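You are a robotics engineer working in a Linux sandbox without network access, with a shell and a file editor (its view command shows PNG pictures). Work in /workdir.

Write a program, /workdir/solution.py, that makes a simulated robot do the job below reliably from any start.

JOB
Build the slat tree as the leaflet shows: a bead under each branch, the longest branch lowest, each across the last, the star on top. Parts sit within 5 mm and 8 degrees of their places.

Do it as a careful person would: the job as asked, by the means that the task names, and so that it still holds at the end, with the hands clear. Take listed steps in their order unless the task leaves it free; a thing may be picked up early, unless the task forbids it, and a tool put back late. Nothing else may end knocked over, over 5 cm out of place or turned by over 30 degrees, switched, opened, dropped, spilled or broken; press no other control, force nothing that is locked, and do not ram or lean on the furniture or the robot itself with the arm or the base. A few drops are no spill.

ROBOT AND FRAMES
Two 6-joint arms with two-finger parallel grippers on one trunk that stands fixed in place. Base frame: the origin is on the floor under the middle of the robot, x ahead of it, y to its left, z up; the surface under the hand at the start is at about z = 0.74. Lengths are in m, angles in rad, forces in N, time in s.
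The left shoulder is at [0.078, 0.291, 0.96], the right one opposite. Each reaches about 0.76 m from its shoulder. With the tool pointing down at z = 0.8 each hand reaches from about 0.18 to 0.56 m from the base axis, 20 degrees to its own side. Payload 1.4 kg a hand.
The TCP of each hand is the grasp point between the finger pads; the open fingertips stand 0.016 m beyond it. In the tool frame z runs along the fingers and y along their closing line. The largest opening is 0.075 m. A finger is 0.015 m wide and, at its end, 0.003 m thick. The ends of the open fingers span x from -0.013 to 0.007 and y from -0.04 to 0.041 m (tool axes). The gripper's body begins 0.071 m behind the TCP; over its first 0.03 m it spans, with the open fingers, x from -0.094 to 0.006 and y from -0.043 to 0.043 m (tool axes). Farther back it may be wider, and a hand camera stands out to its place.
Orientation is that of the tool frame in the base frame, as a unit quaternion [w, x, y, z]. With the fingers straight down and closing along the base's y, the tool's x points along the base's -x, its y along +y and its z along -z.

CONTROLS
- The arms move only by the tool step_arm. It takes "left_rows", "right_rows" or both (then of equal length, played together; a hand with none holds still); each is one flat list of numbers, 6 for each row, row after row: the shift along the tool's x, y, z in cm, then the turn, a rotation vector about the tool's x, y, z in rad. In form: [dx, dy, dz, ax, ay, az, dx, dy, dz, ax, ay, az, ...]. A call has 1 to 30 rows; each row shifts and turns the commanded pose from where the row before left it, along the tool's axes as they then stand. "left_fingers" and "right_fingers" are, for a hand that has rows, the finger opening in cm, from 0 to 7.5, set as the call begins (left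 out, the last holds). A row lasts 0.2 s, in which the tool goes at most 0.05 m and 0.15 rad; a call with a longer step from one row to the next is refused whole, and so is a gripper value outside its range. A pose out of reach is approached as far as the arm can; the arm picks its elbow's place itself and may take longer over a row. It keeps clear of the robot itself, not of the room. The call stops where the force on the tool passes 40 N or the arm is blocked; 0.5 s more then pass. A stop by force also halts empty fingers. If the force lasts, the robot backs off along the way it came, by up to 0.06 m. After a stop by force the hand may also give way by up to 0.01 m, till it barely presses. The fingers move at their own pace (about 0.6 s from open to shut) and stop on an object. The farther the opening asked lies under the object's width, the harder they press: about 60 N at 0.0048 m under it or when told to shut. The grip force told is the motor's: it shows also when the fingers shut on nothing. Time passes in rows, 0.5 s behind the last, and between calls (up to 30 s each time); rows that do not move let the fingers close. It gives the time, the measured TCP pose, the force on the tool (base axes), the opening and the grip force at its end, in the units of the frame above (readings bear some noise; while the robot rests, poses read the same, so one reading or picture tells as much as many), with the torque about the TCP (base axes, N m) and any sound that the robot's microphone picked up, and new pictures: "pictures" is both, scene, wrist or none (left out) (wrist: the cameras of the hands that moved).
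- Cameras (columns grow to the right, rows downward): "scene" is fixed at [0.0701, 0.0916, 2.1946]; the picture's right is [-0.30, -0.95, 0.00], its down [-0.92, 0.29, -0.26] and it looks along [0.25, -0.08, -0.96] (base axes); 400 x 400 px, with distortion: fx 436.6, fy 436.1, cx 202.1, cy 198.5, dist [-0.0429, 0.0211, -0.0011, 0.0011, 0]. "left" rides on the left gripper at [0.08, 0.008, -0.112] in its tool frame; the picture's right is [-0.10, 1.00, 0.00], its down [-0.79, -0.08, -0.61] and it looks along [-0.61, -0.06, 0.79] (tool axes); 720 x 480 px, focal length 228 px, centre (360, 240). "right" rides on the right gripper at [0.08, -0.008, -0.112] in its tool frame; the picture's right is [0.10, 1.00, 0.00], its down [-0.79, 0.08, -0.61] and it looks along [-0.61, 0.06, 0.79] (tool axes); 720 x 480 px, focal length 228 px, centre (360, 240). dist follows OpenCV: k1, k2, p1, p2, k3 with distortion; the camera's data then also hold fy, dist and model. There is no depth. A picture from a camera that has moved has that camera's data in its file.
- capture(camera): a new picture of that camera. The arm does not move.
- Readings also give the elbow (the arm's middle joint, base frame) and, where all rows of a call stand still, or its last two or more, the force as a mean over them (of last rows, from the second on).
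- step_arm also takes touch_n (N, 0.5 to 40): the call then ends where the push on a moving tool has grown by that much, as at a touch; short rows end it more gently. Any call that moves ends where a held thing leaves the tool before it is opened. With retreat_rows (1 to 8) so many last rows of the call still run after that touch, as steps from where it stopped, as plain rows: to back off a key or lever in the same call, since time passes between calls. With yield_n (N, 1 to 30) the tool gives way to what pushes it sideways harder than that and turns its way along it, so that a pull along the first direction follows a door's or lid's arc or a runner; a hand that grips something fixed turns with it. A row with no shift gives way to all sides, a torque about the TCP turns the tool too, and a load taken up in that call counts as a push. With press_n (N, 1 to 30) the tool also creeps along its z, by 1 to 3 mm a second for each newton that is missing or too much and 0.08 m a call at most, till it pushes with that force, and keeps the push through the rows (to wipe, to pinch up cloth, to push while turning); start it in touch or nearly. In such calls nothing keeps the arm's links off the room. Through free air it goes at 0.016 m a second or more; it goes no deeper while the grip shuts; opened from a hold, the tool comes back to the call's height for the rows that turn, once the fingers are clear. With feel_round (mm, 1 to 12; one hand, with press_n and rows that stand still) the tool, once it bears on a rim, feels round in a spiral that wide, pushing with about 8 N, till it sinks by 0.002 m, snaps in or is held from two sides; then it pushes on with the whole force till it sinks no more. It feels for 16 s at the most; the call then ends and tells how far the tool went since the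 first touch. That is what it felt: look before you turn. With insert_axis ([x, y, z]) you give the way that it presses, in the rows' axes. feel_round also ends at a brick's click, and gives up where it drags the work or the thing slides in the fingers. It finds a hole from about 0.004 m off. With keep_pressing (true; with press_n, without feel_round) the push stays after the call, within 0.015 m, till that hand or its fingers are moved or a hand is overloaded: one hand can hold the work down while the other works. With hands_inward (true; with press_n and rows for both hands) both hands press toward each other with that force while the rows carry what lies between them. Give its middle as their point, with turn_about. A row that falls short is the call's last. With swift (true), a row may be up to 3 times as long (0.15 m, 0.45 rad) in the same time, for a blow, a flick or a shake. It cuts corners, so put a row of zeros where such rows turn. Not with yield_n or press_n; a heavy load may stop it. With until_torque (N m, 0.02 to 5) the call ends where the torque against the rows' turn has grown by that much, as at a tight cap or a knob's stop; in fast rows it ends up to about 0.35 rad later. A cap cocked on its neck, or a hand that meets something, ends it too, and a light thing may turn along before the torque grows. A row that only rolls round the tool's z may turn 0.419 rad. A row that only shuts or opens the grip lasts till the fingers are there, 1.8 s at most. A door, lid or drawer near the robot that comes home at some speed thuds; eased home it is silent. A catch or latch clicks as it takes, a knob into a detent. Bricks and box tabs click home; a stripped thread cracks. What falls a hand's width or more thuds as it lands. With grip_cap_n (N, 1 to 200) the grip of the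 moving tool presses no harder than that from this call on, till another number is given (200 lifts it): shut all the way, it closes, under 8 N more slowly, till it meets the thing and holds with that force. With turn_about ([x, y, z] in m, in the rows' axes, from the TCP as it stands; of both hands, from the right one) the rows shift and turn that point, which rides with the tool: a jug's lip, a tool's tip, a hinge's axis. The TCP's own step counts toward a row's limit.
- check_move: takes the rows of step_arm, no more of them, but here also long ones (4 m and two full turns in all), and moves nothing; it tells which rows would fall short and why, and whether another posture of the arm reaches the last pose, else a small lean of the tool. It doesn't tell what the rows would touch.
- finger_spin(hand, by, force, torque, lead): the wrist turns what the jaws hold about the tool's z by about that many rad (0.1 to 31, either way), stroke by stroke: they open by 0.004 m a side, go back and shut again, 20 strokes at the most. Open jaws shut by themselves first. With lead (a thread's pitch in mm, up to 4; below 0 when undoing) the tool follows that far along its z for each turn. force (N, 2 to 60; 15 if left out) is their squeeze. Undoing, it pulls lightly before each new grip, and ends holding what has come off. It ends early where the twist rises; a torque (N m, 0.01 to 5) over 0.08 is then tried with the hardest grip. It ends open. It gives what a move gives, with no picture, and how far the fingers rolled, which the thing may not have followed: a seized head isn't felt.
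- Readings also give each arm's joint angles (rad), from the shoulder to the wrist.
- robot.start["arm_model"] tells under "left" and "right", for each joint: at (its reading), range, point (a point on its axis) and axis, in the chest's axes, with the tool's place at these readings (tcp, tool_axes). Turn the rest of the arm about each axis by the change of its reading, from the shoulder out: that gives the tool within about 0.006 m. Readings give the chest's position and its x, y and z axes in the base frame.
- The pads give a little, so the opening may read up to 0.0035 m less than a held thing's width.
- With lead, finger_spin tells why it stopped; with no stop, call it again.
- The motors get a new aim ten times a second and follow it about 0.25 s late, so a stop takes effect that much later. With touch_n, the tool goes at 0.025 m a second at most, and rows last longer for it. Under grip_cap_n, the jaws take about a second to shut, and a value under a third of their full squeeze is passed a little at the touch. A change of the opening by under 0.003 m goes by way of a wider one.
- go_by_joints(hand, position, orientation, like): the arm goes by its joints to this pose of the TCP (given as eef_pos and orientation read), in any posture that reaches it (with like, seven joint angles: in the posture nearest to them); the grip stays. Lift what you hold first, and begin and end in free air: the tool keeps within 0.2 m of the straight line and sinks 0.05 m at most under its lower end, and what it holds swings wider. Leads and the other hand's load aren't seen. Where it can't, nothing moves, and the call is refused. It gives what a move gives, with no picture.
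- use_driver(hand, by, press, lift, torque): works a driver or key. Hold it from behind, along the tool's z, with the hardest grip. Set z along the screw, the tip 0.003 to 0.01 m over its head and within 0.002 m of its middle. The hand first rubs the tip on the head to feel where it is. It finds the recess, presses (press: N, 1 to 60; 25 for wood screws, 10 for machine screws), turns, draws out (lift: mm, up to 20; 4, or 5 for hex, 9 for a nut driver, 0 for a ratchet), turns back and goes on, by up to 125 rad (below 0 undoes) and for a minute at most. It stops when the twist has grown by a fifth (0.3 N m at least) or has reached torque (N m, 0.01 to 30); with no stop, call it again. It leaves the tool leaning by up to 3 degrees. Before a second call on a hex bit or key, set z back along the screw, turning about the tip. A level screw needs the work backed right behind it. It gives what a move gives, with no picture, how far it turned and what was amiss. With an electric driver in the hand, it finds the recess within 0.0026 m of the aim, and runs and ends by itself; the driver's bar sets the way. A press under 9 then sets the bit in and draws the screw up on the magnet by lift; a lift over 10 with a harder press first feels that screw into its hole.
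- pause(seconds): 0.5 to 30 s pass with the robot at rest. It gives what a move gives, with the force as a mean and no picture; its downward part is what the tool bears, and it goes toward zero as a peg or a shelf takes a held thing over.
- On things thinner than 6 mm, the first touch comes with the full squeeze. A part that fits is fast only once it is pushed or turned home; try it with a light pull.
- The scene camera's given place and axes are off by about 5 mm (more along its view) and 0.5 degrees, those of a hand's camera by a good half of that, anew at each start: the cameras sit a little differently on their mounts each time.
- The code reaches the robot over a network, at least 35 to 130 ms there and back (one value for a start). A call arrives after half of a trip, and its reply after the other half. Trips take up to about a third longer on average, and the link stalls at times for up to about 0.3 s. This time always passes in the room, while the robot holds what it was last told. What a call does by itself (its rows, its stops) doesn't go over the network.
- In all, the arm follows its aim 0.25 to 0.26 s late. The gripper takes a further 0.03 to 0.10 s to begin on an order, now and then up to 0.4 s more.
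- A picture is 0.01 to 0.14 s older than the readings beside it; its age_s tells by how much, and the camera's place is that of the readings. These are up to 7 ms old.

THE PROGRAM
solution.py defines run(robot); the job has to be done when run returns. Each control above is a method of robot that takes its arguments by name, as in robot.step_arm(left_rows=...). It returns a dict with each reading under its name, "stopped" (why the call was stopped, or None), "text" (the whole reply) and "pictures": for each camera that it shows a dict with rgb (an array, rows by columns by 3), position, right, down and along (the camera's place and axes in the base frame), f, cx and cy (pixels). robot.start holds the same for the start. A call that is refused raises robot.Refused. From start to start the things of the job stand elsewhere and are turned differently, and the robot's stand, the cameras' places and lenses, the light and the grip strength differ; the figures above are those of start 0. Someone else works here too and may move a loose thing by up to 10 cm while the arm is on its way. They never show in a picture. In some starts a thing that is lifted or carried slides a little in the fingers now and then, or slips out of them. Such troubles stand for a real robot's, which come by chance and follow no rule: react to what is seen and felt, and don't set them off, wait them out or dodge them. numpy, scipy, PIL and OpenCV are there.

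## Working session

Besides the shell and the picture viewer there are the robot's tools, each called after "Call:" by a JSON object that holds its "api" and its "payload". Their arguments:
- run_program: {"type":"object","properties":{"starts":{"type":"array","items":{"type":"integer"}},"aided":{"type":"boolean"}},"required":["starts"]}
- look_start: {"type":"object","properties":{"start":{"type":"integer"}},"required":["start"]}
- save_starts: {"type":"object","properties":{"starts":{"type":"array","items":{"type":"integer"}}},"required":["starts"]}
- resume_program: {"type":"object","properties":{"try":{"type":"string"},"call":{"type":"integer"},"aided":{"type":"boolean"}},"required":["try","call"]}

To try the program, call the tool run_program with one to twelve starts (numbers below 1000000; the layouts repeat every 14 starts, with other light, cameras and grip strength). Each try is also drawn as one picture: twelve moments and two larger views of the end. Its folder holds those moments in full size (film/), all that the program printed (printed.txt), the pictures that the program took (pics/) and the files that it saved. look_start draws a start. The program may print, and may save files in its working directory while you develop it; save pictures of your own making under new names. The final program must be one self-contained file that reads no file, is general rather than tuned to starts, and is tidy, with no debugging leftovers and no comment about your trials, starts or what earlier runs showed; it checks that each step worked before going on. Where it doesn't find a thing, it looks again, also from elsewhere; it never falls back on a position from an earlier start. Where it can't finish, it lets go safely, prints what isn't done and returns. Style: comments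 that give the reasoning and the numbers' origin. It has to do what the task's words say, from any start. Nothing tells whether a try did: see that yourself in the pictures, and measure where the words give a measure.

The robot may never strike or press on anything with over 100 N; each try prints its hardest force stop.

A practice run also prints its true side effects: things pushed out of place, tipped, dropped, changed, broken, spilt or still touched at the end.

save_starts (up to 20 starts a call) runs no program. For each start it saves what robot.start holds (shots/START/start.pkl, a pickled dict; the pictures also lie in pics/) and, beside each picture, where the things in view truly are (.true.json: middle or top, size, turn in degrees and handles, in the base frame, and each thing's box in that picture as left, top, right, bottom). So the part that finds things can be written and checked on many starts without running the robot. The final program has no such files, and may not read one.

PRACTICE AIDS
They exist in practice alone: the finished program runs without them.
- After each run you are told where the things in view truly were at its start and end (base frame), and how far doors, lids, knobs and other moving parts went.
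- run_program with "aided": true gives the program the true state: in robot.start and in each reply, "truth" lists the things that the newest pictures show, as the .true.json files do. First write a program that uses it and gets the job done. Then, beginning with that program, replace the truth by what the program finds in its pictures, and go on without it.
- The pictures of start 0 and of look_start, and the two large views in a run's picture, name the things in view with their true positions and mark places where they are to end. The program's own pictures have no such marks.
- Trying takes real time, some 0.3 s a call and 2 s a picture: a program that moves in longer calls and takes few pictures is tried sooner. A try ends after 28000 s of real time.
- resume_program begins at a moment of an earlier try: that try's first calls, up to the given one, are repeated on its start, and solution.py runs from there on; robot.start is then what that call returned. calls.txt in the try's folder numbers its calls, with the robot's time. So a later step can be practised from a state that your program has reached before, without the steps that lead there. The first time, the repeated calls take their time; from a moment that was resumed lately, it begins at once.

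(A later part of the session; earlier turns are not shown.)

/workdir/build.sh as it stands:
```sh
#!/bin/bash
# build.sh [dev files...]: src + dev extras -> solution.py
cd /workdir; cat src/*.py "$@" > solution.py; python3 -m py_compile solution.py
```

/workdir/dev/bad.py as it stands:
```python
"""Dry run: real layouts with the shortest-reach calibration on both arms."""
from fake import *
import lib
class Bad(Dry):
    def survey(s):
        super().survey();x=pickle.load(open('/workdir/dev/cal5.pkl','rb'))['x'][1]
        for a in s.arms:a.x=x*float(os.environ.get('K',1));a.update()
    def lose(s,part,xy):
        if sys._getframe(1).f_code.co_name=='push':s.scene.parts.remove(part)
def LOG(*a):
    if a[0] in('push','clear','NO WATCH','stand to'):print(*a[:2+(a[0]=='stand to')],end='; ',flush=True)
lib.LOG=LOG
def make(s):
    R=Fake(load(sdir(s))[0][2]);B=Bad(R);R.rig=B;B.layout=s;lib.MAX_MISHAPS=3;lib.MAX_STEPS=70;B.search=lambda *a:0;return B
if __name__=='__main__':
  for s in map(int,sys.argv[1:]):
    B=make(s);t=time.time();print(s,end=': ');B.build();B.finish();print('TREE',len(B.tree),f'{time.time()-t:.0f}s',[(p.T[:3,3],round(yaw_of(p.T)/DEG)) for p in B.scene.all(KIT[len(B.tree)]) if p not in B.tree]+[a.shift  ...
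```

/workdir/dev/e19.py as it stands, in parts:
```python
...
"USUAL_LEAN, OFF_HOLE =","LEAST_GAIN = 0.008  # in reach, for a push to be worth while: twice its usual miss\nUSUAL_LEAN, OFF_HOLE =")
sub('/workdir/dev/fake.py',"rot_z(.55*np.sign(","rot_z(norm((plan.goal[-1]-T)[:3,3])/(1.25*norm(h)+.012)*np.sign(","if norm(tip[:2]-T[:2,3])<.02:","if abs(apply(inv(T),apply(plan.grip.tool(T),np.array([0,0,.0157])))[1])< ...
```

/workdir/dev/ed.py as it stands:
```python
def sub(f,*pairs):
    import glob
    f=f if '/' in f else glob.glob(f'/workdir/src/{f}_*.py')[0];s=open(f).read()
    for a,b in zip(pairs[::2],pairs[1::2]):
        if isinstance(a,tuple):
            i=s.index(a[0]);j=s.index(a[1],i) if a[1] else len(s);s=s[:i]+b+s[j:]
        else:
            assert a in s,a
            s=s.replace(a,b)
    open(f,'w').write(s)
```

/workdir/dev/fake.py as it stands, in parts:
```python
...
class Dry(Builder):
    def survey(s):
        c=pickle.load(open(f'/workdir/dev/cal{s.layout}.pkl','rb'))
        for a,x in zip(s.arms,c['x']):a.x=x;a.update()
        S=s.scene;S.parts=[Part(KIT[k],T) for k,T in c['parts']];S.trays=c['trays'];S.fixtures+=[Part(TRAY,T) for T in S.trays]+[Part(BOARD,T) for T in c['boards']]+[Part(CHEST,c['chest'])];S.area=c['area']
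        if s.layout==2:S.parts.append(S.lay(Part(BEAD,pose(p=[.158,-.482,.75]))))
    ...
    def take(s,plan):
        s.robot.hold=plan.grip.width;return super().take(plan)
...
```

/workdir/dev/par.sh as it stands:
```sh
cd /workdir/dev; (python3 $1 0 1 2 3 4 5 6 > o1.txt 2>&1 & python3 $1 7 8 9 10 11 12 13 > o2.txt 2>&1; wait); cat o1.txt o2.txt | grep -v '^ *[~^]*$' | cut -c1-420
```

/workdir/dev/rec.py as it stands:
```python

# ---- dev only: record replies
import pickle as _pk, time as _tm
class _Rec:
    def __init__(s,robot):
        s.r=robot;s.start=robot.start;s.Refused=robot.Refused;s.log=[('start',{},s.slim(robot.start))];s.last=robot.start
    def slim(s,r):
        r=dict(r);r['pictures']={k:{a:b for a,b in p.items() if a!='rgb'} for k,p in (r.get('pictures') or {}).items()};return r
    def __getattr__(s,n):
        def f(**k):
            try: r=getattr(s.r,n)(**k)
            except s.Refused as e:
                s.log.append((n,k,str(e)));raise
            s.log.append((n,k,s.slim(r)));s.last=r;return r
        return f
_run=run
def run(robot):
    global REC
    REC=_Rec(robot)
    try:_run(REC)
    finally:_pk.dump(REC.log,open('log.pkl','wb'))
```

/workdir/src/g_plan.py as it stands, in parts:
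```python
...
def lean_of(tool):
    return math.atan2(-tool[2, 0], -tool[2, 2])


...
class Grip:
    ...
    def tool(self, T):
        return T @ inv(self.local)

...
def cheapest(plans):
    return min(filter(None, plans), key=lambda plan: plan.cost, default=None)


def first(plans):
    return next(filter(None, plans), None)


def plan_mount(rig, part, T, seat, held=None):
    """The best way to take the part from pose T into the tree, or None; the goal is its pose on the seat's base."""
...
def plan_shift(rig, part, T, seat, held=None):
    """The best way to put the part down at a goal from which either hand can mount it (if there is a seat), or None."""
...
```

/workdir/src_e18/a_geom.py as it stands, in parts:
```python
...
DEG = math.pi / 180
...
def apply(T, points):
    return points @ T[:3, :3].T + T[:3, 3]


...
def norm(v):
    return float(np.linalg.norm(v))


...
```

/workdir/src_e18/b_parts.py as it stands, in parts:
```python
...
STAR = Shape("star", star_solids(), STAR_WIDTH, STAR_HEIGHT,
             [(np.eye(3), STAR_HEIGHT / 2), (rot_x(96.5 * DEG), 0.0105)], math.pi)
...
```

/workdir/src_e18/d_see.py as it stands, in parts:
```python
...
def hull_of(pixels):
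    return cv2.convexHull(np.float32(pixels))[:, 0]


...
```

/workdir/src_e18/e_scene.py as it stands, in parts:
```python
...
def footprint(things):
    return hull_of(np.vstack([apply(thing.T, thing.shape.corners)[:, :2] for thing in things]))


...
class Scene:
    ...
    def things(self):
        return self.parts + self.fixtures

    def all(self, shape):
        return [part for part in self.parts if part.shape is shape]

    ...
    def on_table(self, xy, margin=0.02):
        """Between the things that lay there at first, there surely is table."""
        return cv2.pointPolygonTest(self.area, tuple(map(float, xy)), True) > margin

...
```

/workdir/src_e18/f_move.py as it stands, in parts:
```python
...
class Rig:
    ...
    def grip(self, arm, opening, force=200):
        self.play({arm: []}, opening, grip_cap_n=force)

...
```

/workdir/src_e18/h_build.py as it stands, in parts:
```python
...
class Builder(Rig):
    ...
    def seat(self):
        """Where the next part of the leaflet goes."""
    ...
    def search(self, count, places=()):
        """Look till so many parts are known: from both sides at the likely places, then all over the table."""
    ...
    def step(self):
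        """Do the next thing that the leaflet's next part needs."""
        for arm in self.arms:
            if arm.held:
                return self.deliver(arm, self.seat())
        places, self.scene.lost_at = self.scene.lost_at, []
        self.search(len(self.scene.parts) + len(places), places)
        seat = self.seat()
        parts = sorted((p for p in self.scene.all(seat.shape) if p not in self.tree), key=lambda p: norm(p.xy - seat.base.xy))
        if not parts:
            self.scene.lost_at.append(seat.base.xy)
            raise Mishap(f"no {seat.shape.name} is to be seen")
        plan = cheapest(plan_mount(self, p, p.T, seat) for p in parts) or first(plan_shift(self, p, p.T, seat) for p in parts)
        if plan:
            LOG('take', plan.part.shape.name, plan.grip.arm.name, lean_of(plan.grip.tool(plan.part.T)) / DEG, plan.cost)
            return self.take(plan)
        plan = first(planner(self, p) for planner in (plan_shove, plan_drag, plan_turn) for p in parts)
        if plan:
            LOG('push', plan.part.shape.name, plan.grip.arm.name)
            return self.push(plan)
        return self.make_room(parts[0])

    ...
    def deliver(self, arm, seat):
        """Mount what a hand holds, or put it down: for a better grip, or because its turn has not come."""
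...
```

View /workdir/v1.png

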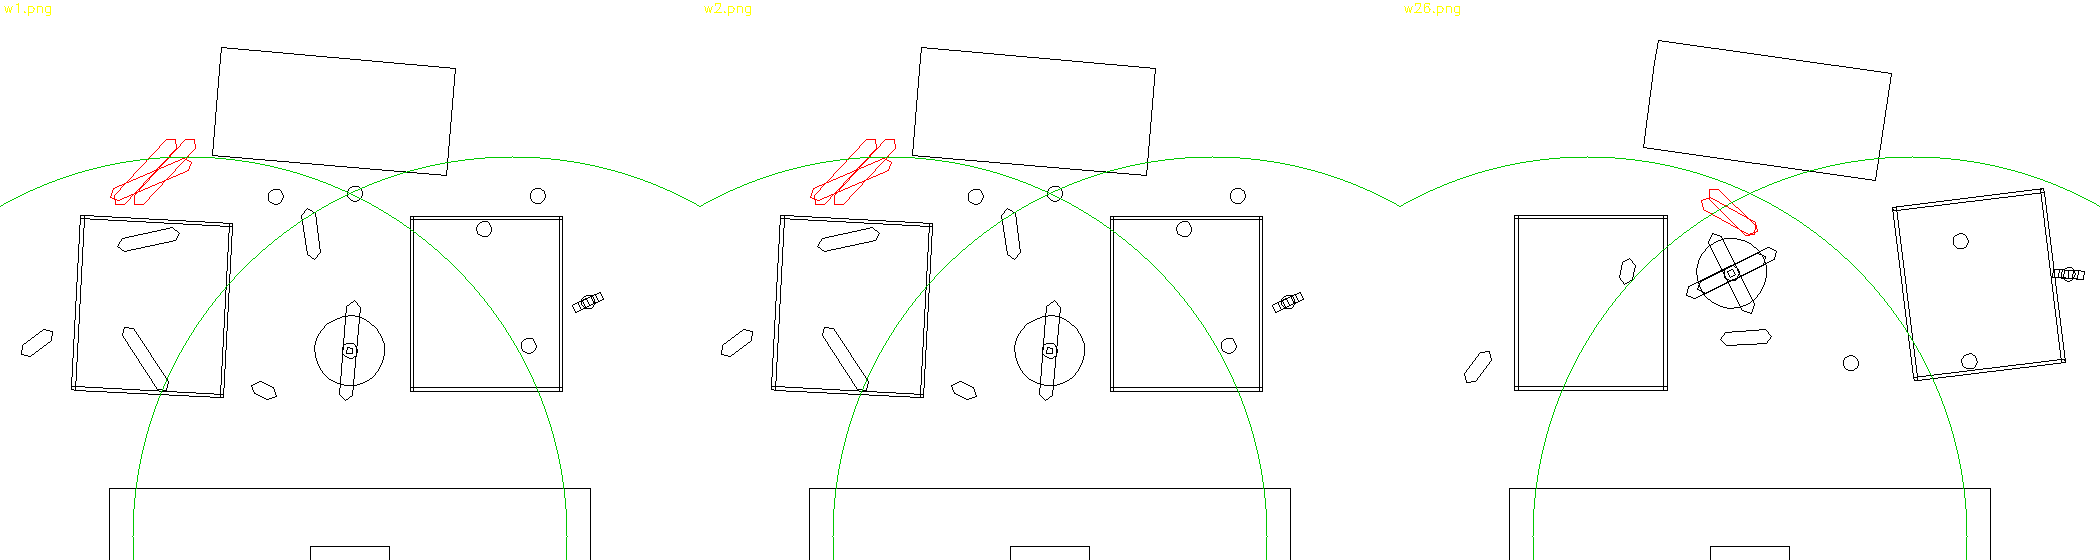

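View /workdir/runs/005_start5/pics/000_scene.png

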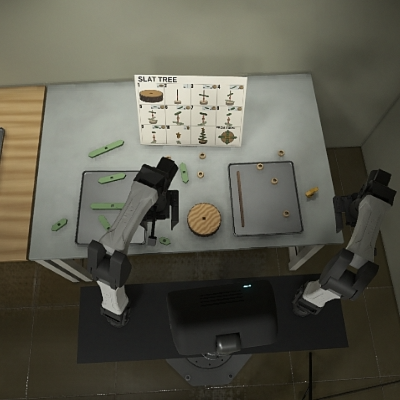

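```bash
cd /workdir/dev; grep -n "footprint" ../src/*.py *.py | grep -v "^e[0-9]" | cut -c1-220; grep -n "def hull_of" -A3 ../src/*.py
```

```text
../src/e_scene.py:75:def footprint(things):
../src/e_scene.py:134:        self.area = footprint(thing for thing in self.things if thing.shape is not BEAD)
../src/e_scene.py:136:        self.area = footprint(self.things)
far.py:12:        if room.clear(p.shape.pieces(T),.01) and B.scene.on_table(xy,-.06):p.expect(T);B.scene.area=footprint([t for t in B.scene.things if t.shape is not CHEST]);break
syn.py:22:    S.area=footprint(S.things[:-1]);return S
../src/d_see.py:31:def hull_of(pixels):
../src/d_see.py-32-    return cv2.convexHull(np.float32(pixels))[:, 0]
../src/d_see.py-33-
../src/d_see.py-34-
```

```bash
cd /workdir; sed -n 1,202p src/e_scene.py
```

```text
# ---------------------------------------------------------------- the table

def wall(a, b, thickness, height):
    return Solid(*(box((x - thickness / 2, x + thickness / 2), (y - thickness / 2, y + thickness / 2), (0, height))
                   for x, y, _ in (a, b)))


def ring(corners):
    return list(zip(corners, np.roll(corners, -1, axis=0)))


def dotted(corners, count):
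    return np.vstack([np.linspace(a, b, count, endpoint=False) for a, b in ring(corners)]).round(5)


def tray_corners(grow, z):
    return np.c_[np.add(TRAY_HALF, grow) * [[1, 1], [-1, 1], [-1, -1], [1, -1]], [z] * 4]


# A tray's rim is 4 mm thick, and its place is known to 1 mm. It shows edges from its inner
# foot to its outer top; 5 mm beyond these, the tray's floor and the table are plain.
TRAY = Shape("tray", [wall(a, b, 0.006, TRAY_RIM) for a, b in ring(tray_corners(0, 0))])
TRAY_EDGES, TRAY_PLAIN = (np.vstack([dotted(tray_corners(*line), 12) for line in lines])
                          for lines in (((-0.0055, 0.004), (0.001, 0.014)), ((-0.0105, 0.004), (0.006, 0.016))))
# The leaflet's board is 0.42 m wide and 0.265 m high and leans back on an easel.
BOARD_CORNERS = np.array([[0, 0.21, 0], [0.153, 0.21, 0.265], [0.153, -0.21, 0.265], [0, -0.21, 0]])
BOARD = Shape("leaflet", [Solid(BOARD_CORNERS, BOARD_CORNERS * [0, 1, 0] + [0.193, 0, 0])])
CELL = 0.003  # of the plan views
PLAN = np.dstack(np.meshgrid(np.arange(0.05, 1.05, CELL), np.arange(-0.8, 0.8, CELL)))


class EdgeMap:
    """Finds the grey fixtures: only where their edges truly are do all pictures have edges."""

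    def __init__(self, views):
        self.edges = {}
        for view in views:
            light = np.log(cv2.GaussianBlur(view.maps[..., 0], (0, 0), 1.0) + 10)
            self.edges[view] = np.where(view.cover(view.robot(), 3), np.nan, ramp(np.hypot(*np.gradient(light)), 0.015, 0.08))

    def at(self, points):
        """The pictures' mean edge strength at a table of points; nearer views count more."""
        total, weights = 0, 3.0
        for view, edges in self.edges.items():
            values = cv2.remap(edges, np.float32(view.project(points)), None, cv2.INTER_LINEAR, borderValue=math.nan)
            weight = np.isfinite(values) / (((points - view.eye) ** 2).sum(2) + 0.05)
            total, weights = total + weight * np.nan_to_num(values), weights + weight
        return np.float32(total / weights)

    def sharpen(self, tray):
        """A tray's best pose within 9 mm and 1.5 degrees of this one."""
        poses = [tray @ pose(rot_z(turn * DEG / 2), [x / 1000, y / 1000, 0])
                 for x, y, turn in product(range(-9, 10), range(-9, 10), range(-3, 4))]
        edges, plain = (self.at(np.array([apply(T, points) for T in poses])) for points in (TRAY_EDGES, TRAY_PLAIN))
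        return poses[(edges - plain).mean(1).argmax()]

    def find(self, points, yaws, count):
        """The best poses on the table for points on a thing's edges."""
        pad, (rows, columns) = 100, PLAN.shape[:2]
        levels = {z: np.pad(self.at(np.insert(PLAN, 2, TABLE_Z + z, axis=2)), pad) for z in set(points[:, 2])}
        best, best_yaw = np.zeros((rows, columns)), np.zeros((rows, columns))
        for yaw in yaws:
            cells = pad + np.round(points @ rot_z(yaw).T / CELL).astype(int)
            score = sum(levels[z][j:j + rows, i:i + columns] for (i, j, _), z in zip(cells, points[:, 2])) / len(points)
            best_yaw[score > best] = yaw
            best = np.maximum(best, score)
        found = []
        while len(found) < count and best.max() > 0.3:
            at = np.unravel_index(best.argmax(), best.shape)
            found.append(pose(rot_z(best_yaw[at]), [*PLAN[at], TABLE_Z]))
            best[np.linalg.norm(PLAN - PLAN[at], axis=2) < 0.26] = 0
        return found


def footprint(things):
    return hull_of(np.vstack([apply(thing.T, thing.shape.corners)[:, :2] for thing in things]))


def seek_tree(views, tree):
    """The stand's pose, within 12 cm and 20 degrees of the last, that puts the tree's parts on their colours."""
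    def scores(turn):
        move, total = stand @ pose(rot_z(turn)) @ inv(stand), 0
        for view, part in product(views, tree):
            dots = part.shape.dots
            points = apply(move @ part.T, 0.85 * dots[::1 + len(dots) // 40]) + shifts[:, None]
            colours = cv2.remap(view.maps, np.float32(view.project(points)), None, cv2.INTER_LINEAR)
            total = total + likeness(part.shape.kind, colours).mean(1)
        return total

    stand, turns = tree[0].T, np.arange(-20, 21, 10) * DEG
    shifts = box(np.arange(-0.12, 0.12, 0.003), np.arange(-0.12, 0.12, 0.003), [0])
    table = np.array([scores(turn) - 0.1 * abs(turn) for turn in turns])
    turn, shift = np.unravel_index(table.argmax(), table.shape)
    return shifted(stand @ pose(rot_z(turns[turn])), shifts[shift])


class Scene:
    """What is known of the things on the table."""

    def __init__(self):
        self.parts, self.trays, self.fixtures, self.area = [], [], [], None
        self.lost_at = []  # places where parts went out of sight

    @property
    def things(self):
        return self.parts + self.fixtures

    def all(self, shape):
        return [part for part in self.parts if part.shape is shape]

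    def missing(self):
        return [shape for shape in dict.fromkeys(KIT) if len(self.all(shape)) < KIT.count(shape)]

    def chart(self, views, arms):
        """Find the things and both arms' errors together, from views in many postures."""
        for reach in (10, 5, 3, 2):
            fingers = [trace_fingers(view, reach) for view in views[:6]]
            fit(fingers, arms + views)
        # At first, two views may show a thing 10 cm apart. So the things that can't be mixed
        # up come first, and the beads last, when the arms are nearly calibrated.
        self.gather(views, arms, fingers, [STAND, TRUNK, STAR], 0.15)
        self.gather(views, arms, fingers, [STAND, TRUNK, STAR] + BRANCHES, 0.06)
        for part in self.gather(views, arms, fingers, KIT, 0.02):
            self.admit(part, views)
        for reach in (3, 2):
            self.refine(views, arms, fingers, reach, 0.003)
        edges = EdgeMap(views)
        self.trays = edges.find(TRAY_EDGES, np.arange(-90, 90) * DEG, 2)
        self.refine(views, arms, fingers, 2, 0.0004)
        self.trays = [edges.sharpen(T) for T in self.trays]
        self.fixtures = [Part(TRAY, T) for T in self.trays]
        self.fixtures += [Part(BOARD, T) for T in edges.find(dotted(BOARD_CORNERS, 6), np.arange(-60, 61) * DEG, 1)]
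        # A bead that lies over 0.2 m beyond all else is some other round thing on another table.
        self.area = footprint(thing for thing in self.things if thing.shape is not BEAD)
        self.parts = [part for part in self.parts if self.on_table(part.xy, -0.2)]
        self.area = footprint(self.things)
        self.fixtures.append(Part(CHEST, np.eye(4)))

    def gather(self, views, arms, fingers, shapes, gate):
        """Take sightings within a gate for one part, and fit the arms to that; gives the best borne out parts first."""
        spots = {}
        for score, new, view in sorted(((*seen, view) for view in views for seen in sightings(view, shapes)),
                                       key=lambda sighting: -sighting[0]):
            pixel = view.project(new.T[:3, 3])
            near = [p for p in spots if p.shape is new.shape and norm(p.xy - new.xy) < gate]
            part = min(near, key=lambda p: norm(p.xy - new.xy)) if near else self.lay(new).loosen(0.1, 0, 0.003)
            spots.setdefault(part, []).append((score, view, np.array([pixel, pixel])))
        for noise in (15, 6, 2.5, 1):
            marks = [(score, Marks(view, part, np.zeros((2, 3)), pixels, np.eye(2), noise))
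                     for part, seen in spots.items() for score, view, pixels in seen]
            fit(fingers + [m for _, m in marks], arms + views + list(spots))
        return sorted(spots, key=lambda part: -sum((score - 0.5) * m.hits().sum() for score, m in marks if m.thing is part))

    def best_turn(self, part, views):
        """Fit a loose part, stand and star from several turns; gives how well its outline and its hole agree."""
        results, T = [], part.T
        for turn in np.arange(0, part.shape.period - 0.01, 22.5 * DEG) if part.shape in (STAND, STAR) else [0]:
            part.expect(pose(rot_z(turn) @ T[:3, :3], T[:3, 3])).loosen(0.005, 0.3, 0.003)
            marks = match(views, [part], self.things, [part], (4, 3, 2, 2))
            score = agreement(marks, part)[0] * borne_out(marks, part)
            hole, size = agreement([m for m in marks if m.kind == "dark"], part)
            edge_on = not size and abs(T[2, 2]) < 0.9  # then a tipped bead's flat sides have to do
            results.append((score, score - 0.2 if edge_on else hole, part.T))
        score, hole, T = max(results, key=lambda result: result[0] + result[1])
        part.expect(T)
        return score, hole

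    def admit(self, part, views):
        """Add a part if the kit lacks it, the views bear it out and it is no known one."""
        if part.shape in self.missing():
            score, hole = self.best_turn(part, views)
            new = all(norm(p.T[:3, 3] - part.T[:3, 3]) > 0.01 for p in self.parts)
            if new and score > 0.5 and (hole > 0.5 or part.shape is not BEAD):  # a ball is no bead
                self.parts.append(part)

    def notice(self, view, tree):
        """Follow or forget loose parts that a view shows to have moved; gives the missing ones that it seems to show."""
        for part in [p for p in self.parts if p not in tree and not p.parent and norm(p.T[:3, 3] - view.eye) < 0.4]:
            score, size = agreement(trace(view, part, self.things, 3), part)
            if score < 0.25 and size > 15:
                marks = match([view], [part], self.things, [part.loosen(0.005, 0.15)], (8, 4, 2, 2))
                LOG('MOVED', part.shape.name, part.xy, score, size, agreement(marks, part)[0], borne_out(marks, part))
                if not borne_out(marks, part):
                    self.parts.remove(part)
        seen = sorted(sightings(view, self.missing(), self.parts, True), key=lambda sighting: -sighting[0])
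        LOG('sighted', [(p.shape.name, round(float(s), 2), p.T[:3, 3] * 1e3) for s, p in seen])
        return [part for _, part in seen if self.on_table(part.xy, -0.15)]

    def best_tilt(self, part, views):
        """Fit a part freely, from several heights along the first view's line of sight."""
        results, T = [], part.T
        for rise in (0, -0.007, 0.007, 0.014, 0.021):
            part.expect(pose(T[:3, :3], views[0].drop(views[0].project(T[:3, 3]), T[2, 3] + rise)[0]))
            marks = match(views, [part], self.things, views[1:] + [part.loosen(0.005, 0.15, 0.005, 0.15)], (8, 5, 3, 2, 2))
            results.append((agreement(marks, part)[0] + borne_out(marks, part), part.T))
        LOG('tilts', np.array([(s, T[2, 3] * 1e3) for s, T in results]).ravel())
        return self.ground(part.expect(max(results, key=lambda result: result[0])[1]))

    def refine(self, views, arms, fingers, reach, rise):
        marks = [m for view in views for part in self.parts for m in trace(view, part, self.things, reach)]
        fit(fingers + marks, arms + views + [self.lay(part).loosen(0.02, 0.3, rise) for part in self.parts], 4)
```

```bash
cd /workdir/dev; python3 - <<'E'
from ed import sub
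sub('e',("def footprint(things):","def seek_tree"),'''def footprint(things):
    """An outline that surely lies within the table: round these things, and toward the far corners that they span."""
    points = np.vstack([apply(thing.T, thing.shape.corners)[:, :2] for thing in things])
    (_, right), (far, left) = points.min(0) + 0.05, points.max(0) - 0.05  # the table may be turned by some degrees
    return hull_of(np.vstack([points, [far, left], [far, right]]))


''','''        """Between the things that lay there at first, there surely is table."""
''','')
sub('/workdir/dev/fake.py',"S.area=c['area']","S.area=footprint(S.things[:-1])")
E
(timeout 560 python3 far.py 0 1 > o1.txt 2>&1 & timeout 560 python3 far.py 2 3 > o2.txt 2>&1; wait; cat o1.txt o2.txt | cut -c1-300)
```

```text
0 K 0.5 158 mm branch [0.747 0.388] 113 OK 3 20 s
1 K 0.65 158 mm branch [0.747 0.388] 113 OK 3 34 s
2 K 0.8 158 mm branch [0.747 0.388] 113 OK 3 32 s
3 K 1 158 mm branch [0.747 0.388] 113 FAIL 13 113 s
```

```bash
cd /workdir/dev; python3 - <<'E'
from ed import sub
sub('h','''        plan = cheapest(plan_mount(self, p, p.T, seat) for p in parts) or first(plan_shift(self, p, p.T, seat) for p in parts)
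        if plan:
            LOG('take', plan.part.shape.name, plan.grip.arm.name, lean_of(plan.grip.tool(plan.part.T)) / DEG, plan.cost)
            return self.take(plan)
''','''        # A bead close behind the stand comes first: later on, the branches would bar the way to it.
        for some in ([p for p in parts if norm(p.xy - seat.base.xy - [0.12, 0]) < 0.09], parts):
            plan = (cheapest(plan_mount(self, p, p.T, seat) for p in some)
                    or first(plan_shift(self, p, p.T, seat) for p in some))
            if plan:
                LOG('take', plan.part.shape.name, plan.grip.arm.name, lean_of(plan.grip.tool(plan.part.T)) / DEG, plan.cost)
                return self.take(plan)
''')
E
bash par.sh bad.py
```

```text
0: stand to [0. 0. 0.] 24.0; push 114 mm branch; TREE 17 35s 
1: push 158 mm branch; push 92 mm branch; TREE 17 44s 
2: stand to [0. 0. 0.] -12.0; push 136 mm branch; TREE 17 33s 
3: push 48 mm branch; TREE 17 27s 
4: push 180 mm branch; TREE 17 37s 
5: Trying again: no hand gets at the 158 mm branch
push neighbour; clear 114 mm branch; Trying again: no hand gets at the 158 mm branch
Trying again: no hand gets at the 158 mm branch
TREE 5 61s [(array([0.747, 0.388, 0.746]), 113), array([-0.021,  0.004,  0.001]), array([-0.021, -0.001,  0.001])]
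6: push 158 mm branch; NO WATCH; TREE 17 26s 
7: push 158 mm branch; push 48 mm branch; push 48 mm branch; TREE 17 31s 
8: push 180 mm branch; push 180 mm branch; push 158 mm branch; push 92 mm branch; push bead; push bead; TREE 17 40s 
9: stand to [0. 0. 0.] 24.0; push bead; TREE 17 33s 
10: push 180 mm branch; push 92 mm branch; push 48 mm branch; TREE 17 24s 
11: push 92 mm branch; push 48 mm branch; TREE 17 35s 
12: stand to [-20.   0.   0.] 12.0; push 158 mm branch; TREE 17 31s 
13: stand to [0. 0. 0.] 12.000000000000002; push 48 mm branch; TREE 17 23s 
```

```bash
cd /workdir/dev; cat > skew.py <<'E'

# ---- dev only: skewed star grips
_SK=[5,4,3,2,5,4];_pi=pinches
def _sstep(s):
    global pinches
    for arm in s.arms:
        if arm.held:return s.deliver(arm,s.seat())
    places,s.scene.lost_at=s.scene.lost_at,[];s.search(len(s.scene.parts)+len(places),places)
    if not _SK:raise RuntimeError('short')
    k=_SK.pop(0);pinches=lambda sh,T:_pi(sh,T)[k:k+1];p=s.scene.all(STAR)[0]
    plan=plan_shift(s,p,p.T,None);LOG('SKEW',(0,0,-10,10,-18,18)[k],plan and round(lean_of(plan.grip.tool(p.T))/DEG))
    if plan:s.take(plan)
Builder.step=_sstep;Builder.see_stand=lambda s:0
E
cd ..; ./build.sh dev/dbg.py dev/skew.py dev/rec.py
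```

```text
(no output)
```

Call:
{"api": "run_program", "payload": {"starts": [10,24,13], "aided": true}}

```text
start 10: the program ran to its end; ended at 227 s after 111 calls; force stops 0; side effects: none; picture: runs/032_start10/film.png
truly, at the start (base frame, m): log slice stand middle [0.44, 0.027, 0.758], turned -2.0 degrees; square tree trunk middle [0.545, -0.2, 0.749], turned -90.0 degrees; tree bead middle [0.457, -0.083, 0.748], turned 96.0 degrees; tree branch middle [0.56, 0.4, 0.75], turned -89.0 degrees; tree bead middle [0.515, -0.089, 0.748], turned -15.0 degrees; tree branch middle [0.368, 0.356, 0.746], turned -86.0 degrees; tree bead middle [0.492, -0.291, 0.752], turned 19.0 degrees; tree branch middle [0.462, 0.385, 0.75], turned 51.0 degrees; tree bead middle [0.601, -0.327, 0.752], turned 179.0 degrees; tree branch middle [0.647, 0.465, 0.75], turned 171.0 degrees; tree bead middle [0.365, -0.271, 0.748], turned -164.0 degrees; tree branch middle [0.655, 0.127, 0.746], turned -61.0 degrees; tree bead middle [0.502, -0.398, 0.752], turned 167.0 degrees; tree branch middle [0.572, 0.167, 0.746], turned -2.0 degrees; tree bead middle [0.629, -0.278, 0.752], turned 101.0 degrees; tree branch middle [0.455, 0.144, 0.746], turned -177.0 degrees
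truly, at the end (base frame, m): log slice stand middle [0.44, 0.027, 0.758], turned -2.0 degrees; square tree trunk middle [0.545, -0.2, 0.749], turned -90.0 degrees; tree bead middle [0.457, -0.083, 0.748], turned 96.0 degrees; tree branch middle [0.56, 0.4, 0.75], turned -89.0 degrees; tree bead middle [0.515, -0.089, 0.748], turned -15.0 degrees; tree branch middle [0.368, 0.356, 0.746], turned -86.0 degrees; tree bead middle [0.492, -0.291, 0.752], turned 19.0 degrees; tree branch middle [0.462, 0.385, 0.75], turned 51.0 degrees; tree bead middle [0.601, -0.327, 0.752], turned 179.0 degrees; tree branch middle [0.647, 0.465, 0.75], turned 171.0 degrees; tree bead middle [0.365, -0.271, 0.748], turned -164.0 degrees; tree branch middle [0.655, 0.127, 0.746], turned -61.0 degrees; tree bead middle [0.502, -0.398, 0.752], turned 167.0 degrees; tree branch middle [0.572, 0.167, 0.746], turned -2.0 degrees; tree bead middle [0.629, -0.278, 0.752], turned 101.0 degrees; tree branch middle [0.455, 0.144, 0.746], turned -177.0 degrees
Giving up: RuntimeError('short')
Not mounted: trunk, bead, 180 mm branch, bead, 158 mm branch, bead, 136 mm branch, bead, 114 mm branch, bead, 92 mm branch, bead, 70 mm branch, bead, 48 mm branch, star

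start 24: the program ran to its end; ended at 224 s after 100 calls; force stops 0; side effects: none; picture: runs/032_start24/film.png
truly, at the start (base frame, m): log slice stand middle [0.44, 0.027, 0.758], turned -2.0 degrees; square tree trunk middle [0.545, -0.2, 0.749], turned -90.0 degrees; tree bead middle [0.457, -0.083, 0.748], turned 96.0 degrees; tree branch middle [0.56, 0.4, 0.75], turned -89.0 degrees; tree bead middle [0.515, -0.089, 0.748], turned -15.0 degrees; tree branch middle [0.368, 0.356, 0.746], turned -86.0 degrees; tree bead middle [0.492, -0.291, 0.752], turned 19.0 degrees; tree branch middle [0.462, 0.385, 0.75], turned 51.0 degrees; tree bead middle [0.601, -0.327, 0.752], turned 179.0 degrees; tree branch middle [0.647, 0.465, 0.75], turned 171.0 degrees; tree bead middle [0.365, -0.271, 0.748], turned -164.0 degrees; tree branch middle [0.655, 0.127, 0.746], turned -61.0 degrees; tree bead middle [0.502, -0.398, 0.752], turned 167.0 degrees; tree branch middle [0.572, 0.167, 0.746], turned -2.0 degrees; tree bead middle [0.629, -0.278, 0.752], turned 101.0 degrees; tree branch middle [0.455, 0.144, 0.746], turned -177.0 degrees
truly, at the end (base frame, m): log slice stand middle [0.44, 0.027, 0.758], turned -2.0 degrees; square tree trunk middle [0.545, -0.2, 0.749], turned -90.0 degrees; tree bead middle [0.457, -0.083, 0.748], turned 96.0 degrees; tree branch middle [0.56, 0.4, 0.75], turned -89.0 degrees; tree bead middle [0.515, -0.089, 0.748], turned -15.0 degrees; tree branch middle [0.368, 0.356, 0.746], turned -86.0 degrees; tree bead middle [0.492, -0.291, 0.752], turned 19.0 degrees; tree branch middle [0.462, 0.385, 0.75], turned 51.0 degrees; tree bead middle [0.601, -0.327, 0.752], turned 179.0 degrees; tree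 branch middle [0.647, 0.465, 0.75], turned 171.0 degrees; tree bead middle [0.365, -0.271, 0.748], turned -164.0 degrees; tree branch middle [0.655, 0.127, 0.746], turned -61.0 degrees; tree bead middle [0.502, -0.398, 0.752], turned 167.0 degrees; tree branch middle [0.572, 0.167, 0.746], turned -2.0 degrees; tree bead middle [0.629, -0.278, 0.752], turned 101.0 degrees; tree branch middle [0.455, 0.144, 0.746], turned -177.0 degrees
Giving up: RuntimeError('short')
Not mounted: trunk, bead, 180 mm branch, bead, 158 mm branch, bead, 136 mm branch, bead, 114 mm branch, bead, 92 mm branch, bead, 70 mm branch, bead, 48 mm branch, star

start 13: the program ran to its end; ended at 210 s after 98 calls; force stops 0; side effects: none; picture: runs/032_start13/film.png
truly, at the start (base frame, m): log slice stand middle [0.464, 0.013, 0.758], turned -90.0 degrees; square tree trunk middle [0.445, -0.15, 0.749], turned -90.0 degrees; tree bead middle [0.557, -0.352, 0.752], turned 67.0 degrees; tree branch middle [0.405, 0.418, 0.75], turned 96.0 degrees; tree bead middle [0.333, 0.003, 0.748], turned 17.0 degrees; tree branch middle [0.551, 0.442, 0.75], turned -90.0 degrees; tree bead middle [0.282, 0.013, 0.748], turned -101.0 degrees; tree branch middle [0.328, 0.35, 0.75], turned -90.0 degrees; tree bead middle [0.619, 0.022, 0.748], turned -50.0 degrees; tree branch middle [0.359, 0.12, 0.746], turned -2.0 degrees; tree bead middle [0.397, -0.347, 0.752], turned 44.0 degrees; tree branch middle [0.607, 0.104, 0.746], turned 160.0 degrees; tree bead middle [0.397, -0.435, 0.748], turned -127.0 degrees; tree branch middle [0.391, 0.559, 0.746], turned -154.0 degrees; tree bead middle [0.541, -0.247, 0.752], turned 125.0 degrees; tree branch middle [0.741, 0.381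, 0.746], turned 21.0 degrees
truly, at the end (base frame, m): log slice stand middle [0.464, 0.013, 0.758], turned -90.0 degrees; square tree trunk middle [0.445, -0.15, 0.749], turned -90.0 degrees; tree bead middle [0.557, -0.352, 0.752], turned 67.0 degrees; tree branch middle [0.405, 0.418, 0.75], turned 96.0 degrees; tree bead middle [0.333, 0.003, 0.748], turned 17.0 degrees; tree branch middle [0.551, 0.442, 0.75], turned -90.0 degrees; tree bead middle [0.282, 0.013, 0.748], turned -101.0 degrees; tree branch middle [0.328, 0.35, 0.75], turned -90.0 degrees; tree bead middle [0.619, 0.022, 0.748], turned -50.0 degrees; tree branch middle [0.359, 0.12, 0.746], turned -2.0 degrees; tree bead middle [0.397, -0.347, 0.752], turned 44.0 degrees; tree branch middle [0.607, 0.104, 0.746], turned 160.0 degrees; tree bead middle [0.397, -0.435, 0.748], turned -127.0 degrees; tree branch middle [0.391, 0.559, 0.746], turned -154.0 degrees; tree bead middle [0.541, -0.247, 0.752], turned 125.0 degrees; tree branch middle [0.741, 0.381, 0.746], turned 21.0 degrees
Giving up: RuntimeError('short')
Not mounted: trunk, bead, 180 mm branch, bead, 158 mm branch, bead, 136 mm branch, bead, 114 mm branch, bead, 92 mm branch, bead, 70 mm branch, bead, 48 mm branch, star
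```

```bash
cd /workdir/runs; for s in 10 24 13; do echo == $s; grep -E "SKEW|before|held|in hand|width|MISH|HEARD" 032_start$s/log.txt | cut -c1-130; done
```

```text
== 10
[24 16s] SKEW 18 58
[26 17s] before star 0.65/96 d[ 2.4  0.4 -0.5] tilt 0.0/0 yaw 54.2/-127 z0.771
[30 17s] width 0.0548 0.0566
[32 17s] held star 0.00/0 d[ 2.2 -0.1  0.8] tilt 0.6/1 yaw 53.8/-128 z0.803
[32 17s] in hand 2 0.8597 1.0597 [-0.91 -0.13  1.12] [ 0.28 -0.2  -0.11]
[35 17s] held star 0.00/0 d[ 2.7 -0.2  0.8] tilt 0.8/0 yaw 45.2/-137 z0.81
[35 17s] in hand 2 0.9177 1.1177 [-1.04 -0.14  1.21] [ 0.3   0.41 -0.18]
[38 17s] SKEW -18 -15
[41 17s] before star 0.65/70
[46 17s] width 0.0548 0.0566
[48 17s] held star 0.00/0 d[ 0.2  1.8 -0.1] tilt 0.5/0 yaw 43.1/-137 z0.829
[48 17s] in hand 2 0.7532 0.9532 [-0.09 -0.19  1.11] [0.79 0.24 0.04]
[50 17s] held star 0.00/0
[50 17s] in hand 2 0.6809 0.8809 [ 0.31 -0.19  0.23] [ 0.53 -0.1  -0.18]
[54 17s] SKEW 10 52
[57 17s] before star 0.85/113
[60 18s] width 0.0549 0.0566
[62 18s] held star 0.00/0
[62 18s] in hand 2 0.6765 0.8765 [-1.08  0.53  1.3 ] [-0.   -1.63  0.04]
[65 18s] held star 0.00/0 d[2.2 1.6 0.1] tilt 1.8/2 yaw -87.3/92 z0.814
[65 18s] in hand 2 0.8507 1.0507 [-1.25  0.06  1.6 ] [-0.14 -0.    0.32]
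[72 18s] SKEW -10 47
[76 18s] before star 0.76/110 d[-0.6 -0.6 -0.7] tilt 0.0/0 yaw -87.7/92 z0.771
[78 18s] width 0.0547 0.0566
[80 18s] held star 0.00/0 d[ 4.4 -1.8 -0.9] tilt 2.0/1 yaw -87.1/92 z0.808
[80 18s] in hand 2 0.7214 0.9214 [-1.48 -0.37  4.98] [ 0.16  1.01 -1.  ]
[83 18s] held star 0.00/0 d[-0.1 -1.7 -1.1] tilt 1.1/0 yaw -164.3/15 z0.815
[83 18s] in hand 2 0.8088 1.0088 [-0.9  -0.15  2.82] [ 0.01  1.5  -0.5 ]
[86 18s] SKEW 18 28
[88 18s] before star 0.81/99 d[-0.1 -1.5 -0.1] tilt 0.0/0 yaw -165.0/15 z0.771
[90 18s] width 0.0549 0.0566
[92 18s] held star 0.00/0 d[ 0.  -0.7 -0.2] tilt 0.2/0 yaw -164.9/15 z0.823
[92 18s] in hand 2 0.853 1.053 [-1.31  0.06  1.34] [ 0.16 -0.52  0.13]
[94 19s] held star 0.00/0 d[-0.3 -1.9 -1.4] tilt 0.2/1 yaw -164.6/16 z0.824
[94 19s] in hand 2 0.8556 1.0556 [-1.37  0.04  1.43] [ 0.13 -0.44  0.12]
[98 19s] SKEW -18 0
[100 19s] before star 0.63/79 d[-0.7 -0.2 -0.3] tilt 0.0/0 yaw -163.7/16 z0.771
[102 19s] width 0.0548 0.0566
[104 19s] held star 0.00/0 d[-0.6 -0.3 -0.8] tilt 0.2/1 yaw -163.8/16 z0.826
[104 19s] in hand 2 0.8062 1.0062 [0.64 0.1  1.07] [-0.77 -0.73 -0.14]
[106 19s] held star 0.00/0 d[ 0.1 -0.5 -1.6] tilt 0.7/1 yaw -164.3/16 z0.828
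[106 19s] in hand 2 0.81 1.01 [0.58 0.12 1.18] [-0.71 -0.74 -0.09]
== 24
[24 16s] SKEW 18 58
[26 16s] before star 0.67/94
[28 16s] width 0.0549 0.0566
[30 16s] held star 0.00/0
[30 16s] in hand 2 0.8896 1.0896 [ 0.15 -0.02  0.95] [-0.49 -0.68 -0.15]
[33 16s] held star 0.00/0
[33 16s] in hand 2 0.8753 1.0753 [-0.21 -0.02  1.53] [-0.41  0.3  -0.24]
[36 16s] SKEW -18 -15
[39 17s] before star 0.52/72
[41 17s] width 0.0548 0.0566
[43 17s] held star 0.00/0
[43 17s] in hand 2 0.7294 0.9294 [-1.59  0.01  1.69] [ 0.13  0.14 -0.89]
[45 17s] held star 0.00/0
[45 17s] in hand 28 0.531 0.731 [ 0.11 -0.02 -0.48] [ 0.2  -0.85 -0.37]
[48 17s] SKEW 10 52
[51 18s] before star 0.78/112
[54 18s] width 0.055 0.0566
[56 18s] held star 0.00/0
[56 18s] in hand 2 0.6241 0.8241 [-0.95  0.07  0.81] [ 0.43 -0.18 -0.11]
[59 18s] held star 0.00/0
[59 18s] in hand 2 0.7923 0.9923 [-1.27 -0.1   1.55] [ 0.37  0.03 -0.2 ]
[62 18s] SKEW -10 47
[66 18s] before star 0.85/110 d[ 1.5 -1.1 -0. ] tilt 0.0/0 yaw -88.9/91 z0.771
[68 18s] width 0.0549 0.0566
[70 18s] held star 0.00/0 d[ 4.5 -1.3 -0.2] tilt 1.0/1 yaw -88.7/90 z0.81
[70 18s] in hand 2 0.6325 0.8325 [-1.13 -0.94  3.15] [-0.04 -1.86 -0.27]
[73 18s] held star 0.00/0
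[73 18s] in hand 2 0.6617 0.8617 [-1.15 -0.77  2.35] [ 0.56 -0.46  0.15]
[76 18s] SKEW 18 28
[78 18s] before star 0.80/98
[80 18s] width 0.0548 0.0566
[82 19s] held star 0.00/0
[82 19s] in hand 2 0.8504 1.0504 [-0.31 -0.05  0.95] [ 0.32 -0.03  0.03]
[84 19s] held star 0.00/0
[84 19s] in hand 2 0.8715 1.0715 [-0.17 -0.05  0.76] [0.39 0.11 0.13]
[87 19s] SKEW -18 0
[89 19s] before star 0.68/78
[91 19s] width 0.0548 0.0566
[93 19s] held star 0.00/0
[93 19s] in hand 2 0.794 0.994 [-0.11  0.07  0.38] [-0.33 -1.04  0.01]
[95 19s] held star 0.00/0
[95 19s] in hand 2 0.7898 0.9898 [-0.12  0.09  0.41] [-0.32 -1.04  0.04]
== 13
[24 17s] SKEW 18 52
[26 17s] before star 0.81/113 d[1.6 0.4 0.5] tilt 0.0/0 yaw -102.9/77 z0.771
[28 17s] width 0.0546 0.0566
[30 17s] held star 0.00/0 d[1.9 0.2 1.6] tilt 0.4/1 yaw -102.1/77 z0.807
[30 17s] in hand 2 0.8666 1.0666 [-0.09  0.03 -0.75] [-0.35 -0.84 -0.32]
[33 17s] held star 0.00/0 d[-2.3  2.1  0.6] tilt 1.1/1 yaw 10.6/-171 z0.81
[33 17s] in hand 2 0.7765 0.9765 [-0.18  0.   -0.68] [-0.52  0.03 -0.6 ]
[36 17s] SKEW -18 15
[39 17s] before star 0.71/91 d[-0.9  1.  -0.3] tilt 0.0/0 yaw 9.0/-171 z0.771
[41 18s] width 0.0548 0.0566
[43 18s] held star 0.00/0 d[ 0.3  2.  -0.8] tilt 1.0/0 yaw 8.4/-171 z0.825
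[43 18s] in hand 2 0.7881 0.9881 [-0.36  0.05  1.32] [0.53 0.4  0.39]
[45 18s] held star 0.00/0 d[-0.4  1.  -0.8] tilt 0.6/0 yaw 15.5/-165 z0.831
[45 18s] in hand 2 0.6834 0.8834 [-0.3   0.34  0.9 ] [ 0.88  0.7  -0.51]
[48 18s] SKEW 10 28
[51 18s] before star 0.86/99
[53 18s] width 0.0549 0.0566
[55 18s] held star 0.00/0 d[ 0.8 -1.7  0.2] tilt 0.6/1 yaw 13.7/-165 z0.824
[55 18s] in hand 2 0.8188 1.0188 [-1.57 -0.1   1.02] [0.91 0.14 0.67]
[57 18s] held star 0.00/0 d[ 0.2 -1.7  0.7] tilt 0.1/0 yaw 15.4/-164 z0.824
[57 18s] in hand 2 0.8309 1.0309 [-1.35 -0.1   0.36] [0.55 0.28 0.04]
[60 18s] SKEW -10 -15
[62 18s] before star 0.74/70 d[-0.9 -0.4 -0.1] tilt 0.0/0 yaw 15.6/-164 z0.775
[64 18s] width 0.0548 0.0566
[66 18s] held star 0.00/0 d[-0.2  0.1  0.1] tilt 0.4/0 yaw 15.6/-164 z0.829
[66 18s] in hand 2 0.8157 1.0157 [-0.2   0.07  0.6 ] [ 0.06 -0.25 -0.25]
[68 18s] held star 0.00/0 d[ 0.4 -0.9 -0.2] tilt 0.4/0 yaw 15.3/-164 z0.83
[68 18s] in hand 2 0.8322 1.0322 [-0.21 -0.03  0.64] [ 0.35 -0.17 -0.39]
[71 18s] SKEW 18 28
[73 19s] before star 0.88/96
[75 19s] width 0.0547 0.0566
[77 19s] held star 0.00/0 d[ 0.5 -1.1  0.7] tilt 0.8/1 yaw 14.9/-165 z0.826
[77 19s] in hand 2 0.8111 1.0111 [-0.36 -0.03 -0.11] [0.42 0.2  0.41]
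[79 19s] held star 0.00/0 d[ 0.4 -1.2  1.2] tilt 0.2/1 yaw 14.5/-165 z0.824
[79 19s] in hand 2 0.8095 1.0095 [-0.29 -0.01 -0.14] [ 0.37 -0.12  0.28]
[82 19s] SKEW -18 15
[85 19s] before star 0.75/89 d[-0.2  0.5 -0.1] tilt 0.0/0 yaw 14.9/-165 z0.775
[87 19s] width 0.055 0.0566
[89 19s] held star 0.00/0 d[-0.8  1.3 -0.9] tilt 0.3/1 yaw 15.3/-165 z0.829
[89 19s] in hand 2 0.6897 0.8897 [-0.83  0.49  0.99] [ 0.03  0.32 -0.64]
[91 19s] held star 0.00/0 d[-0.4  0.7 -0.1] tilt 0.2/1 yaw 14.5/-165 z0.83
[91 19s] in hand 2 0.6799 0.8799 [-0.7   0.58  0.74] [ 0.33  0.31 -0.29]
```

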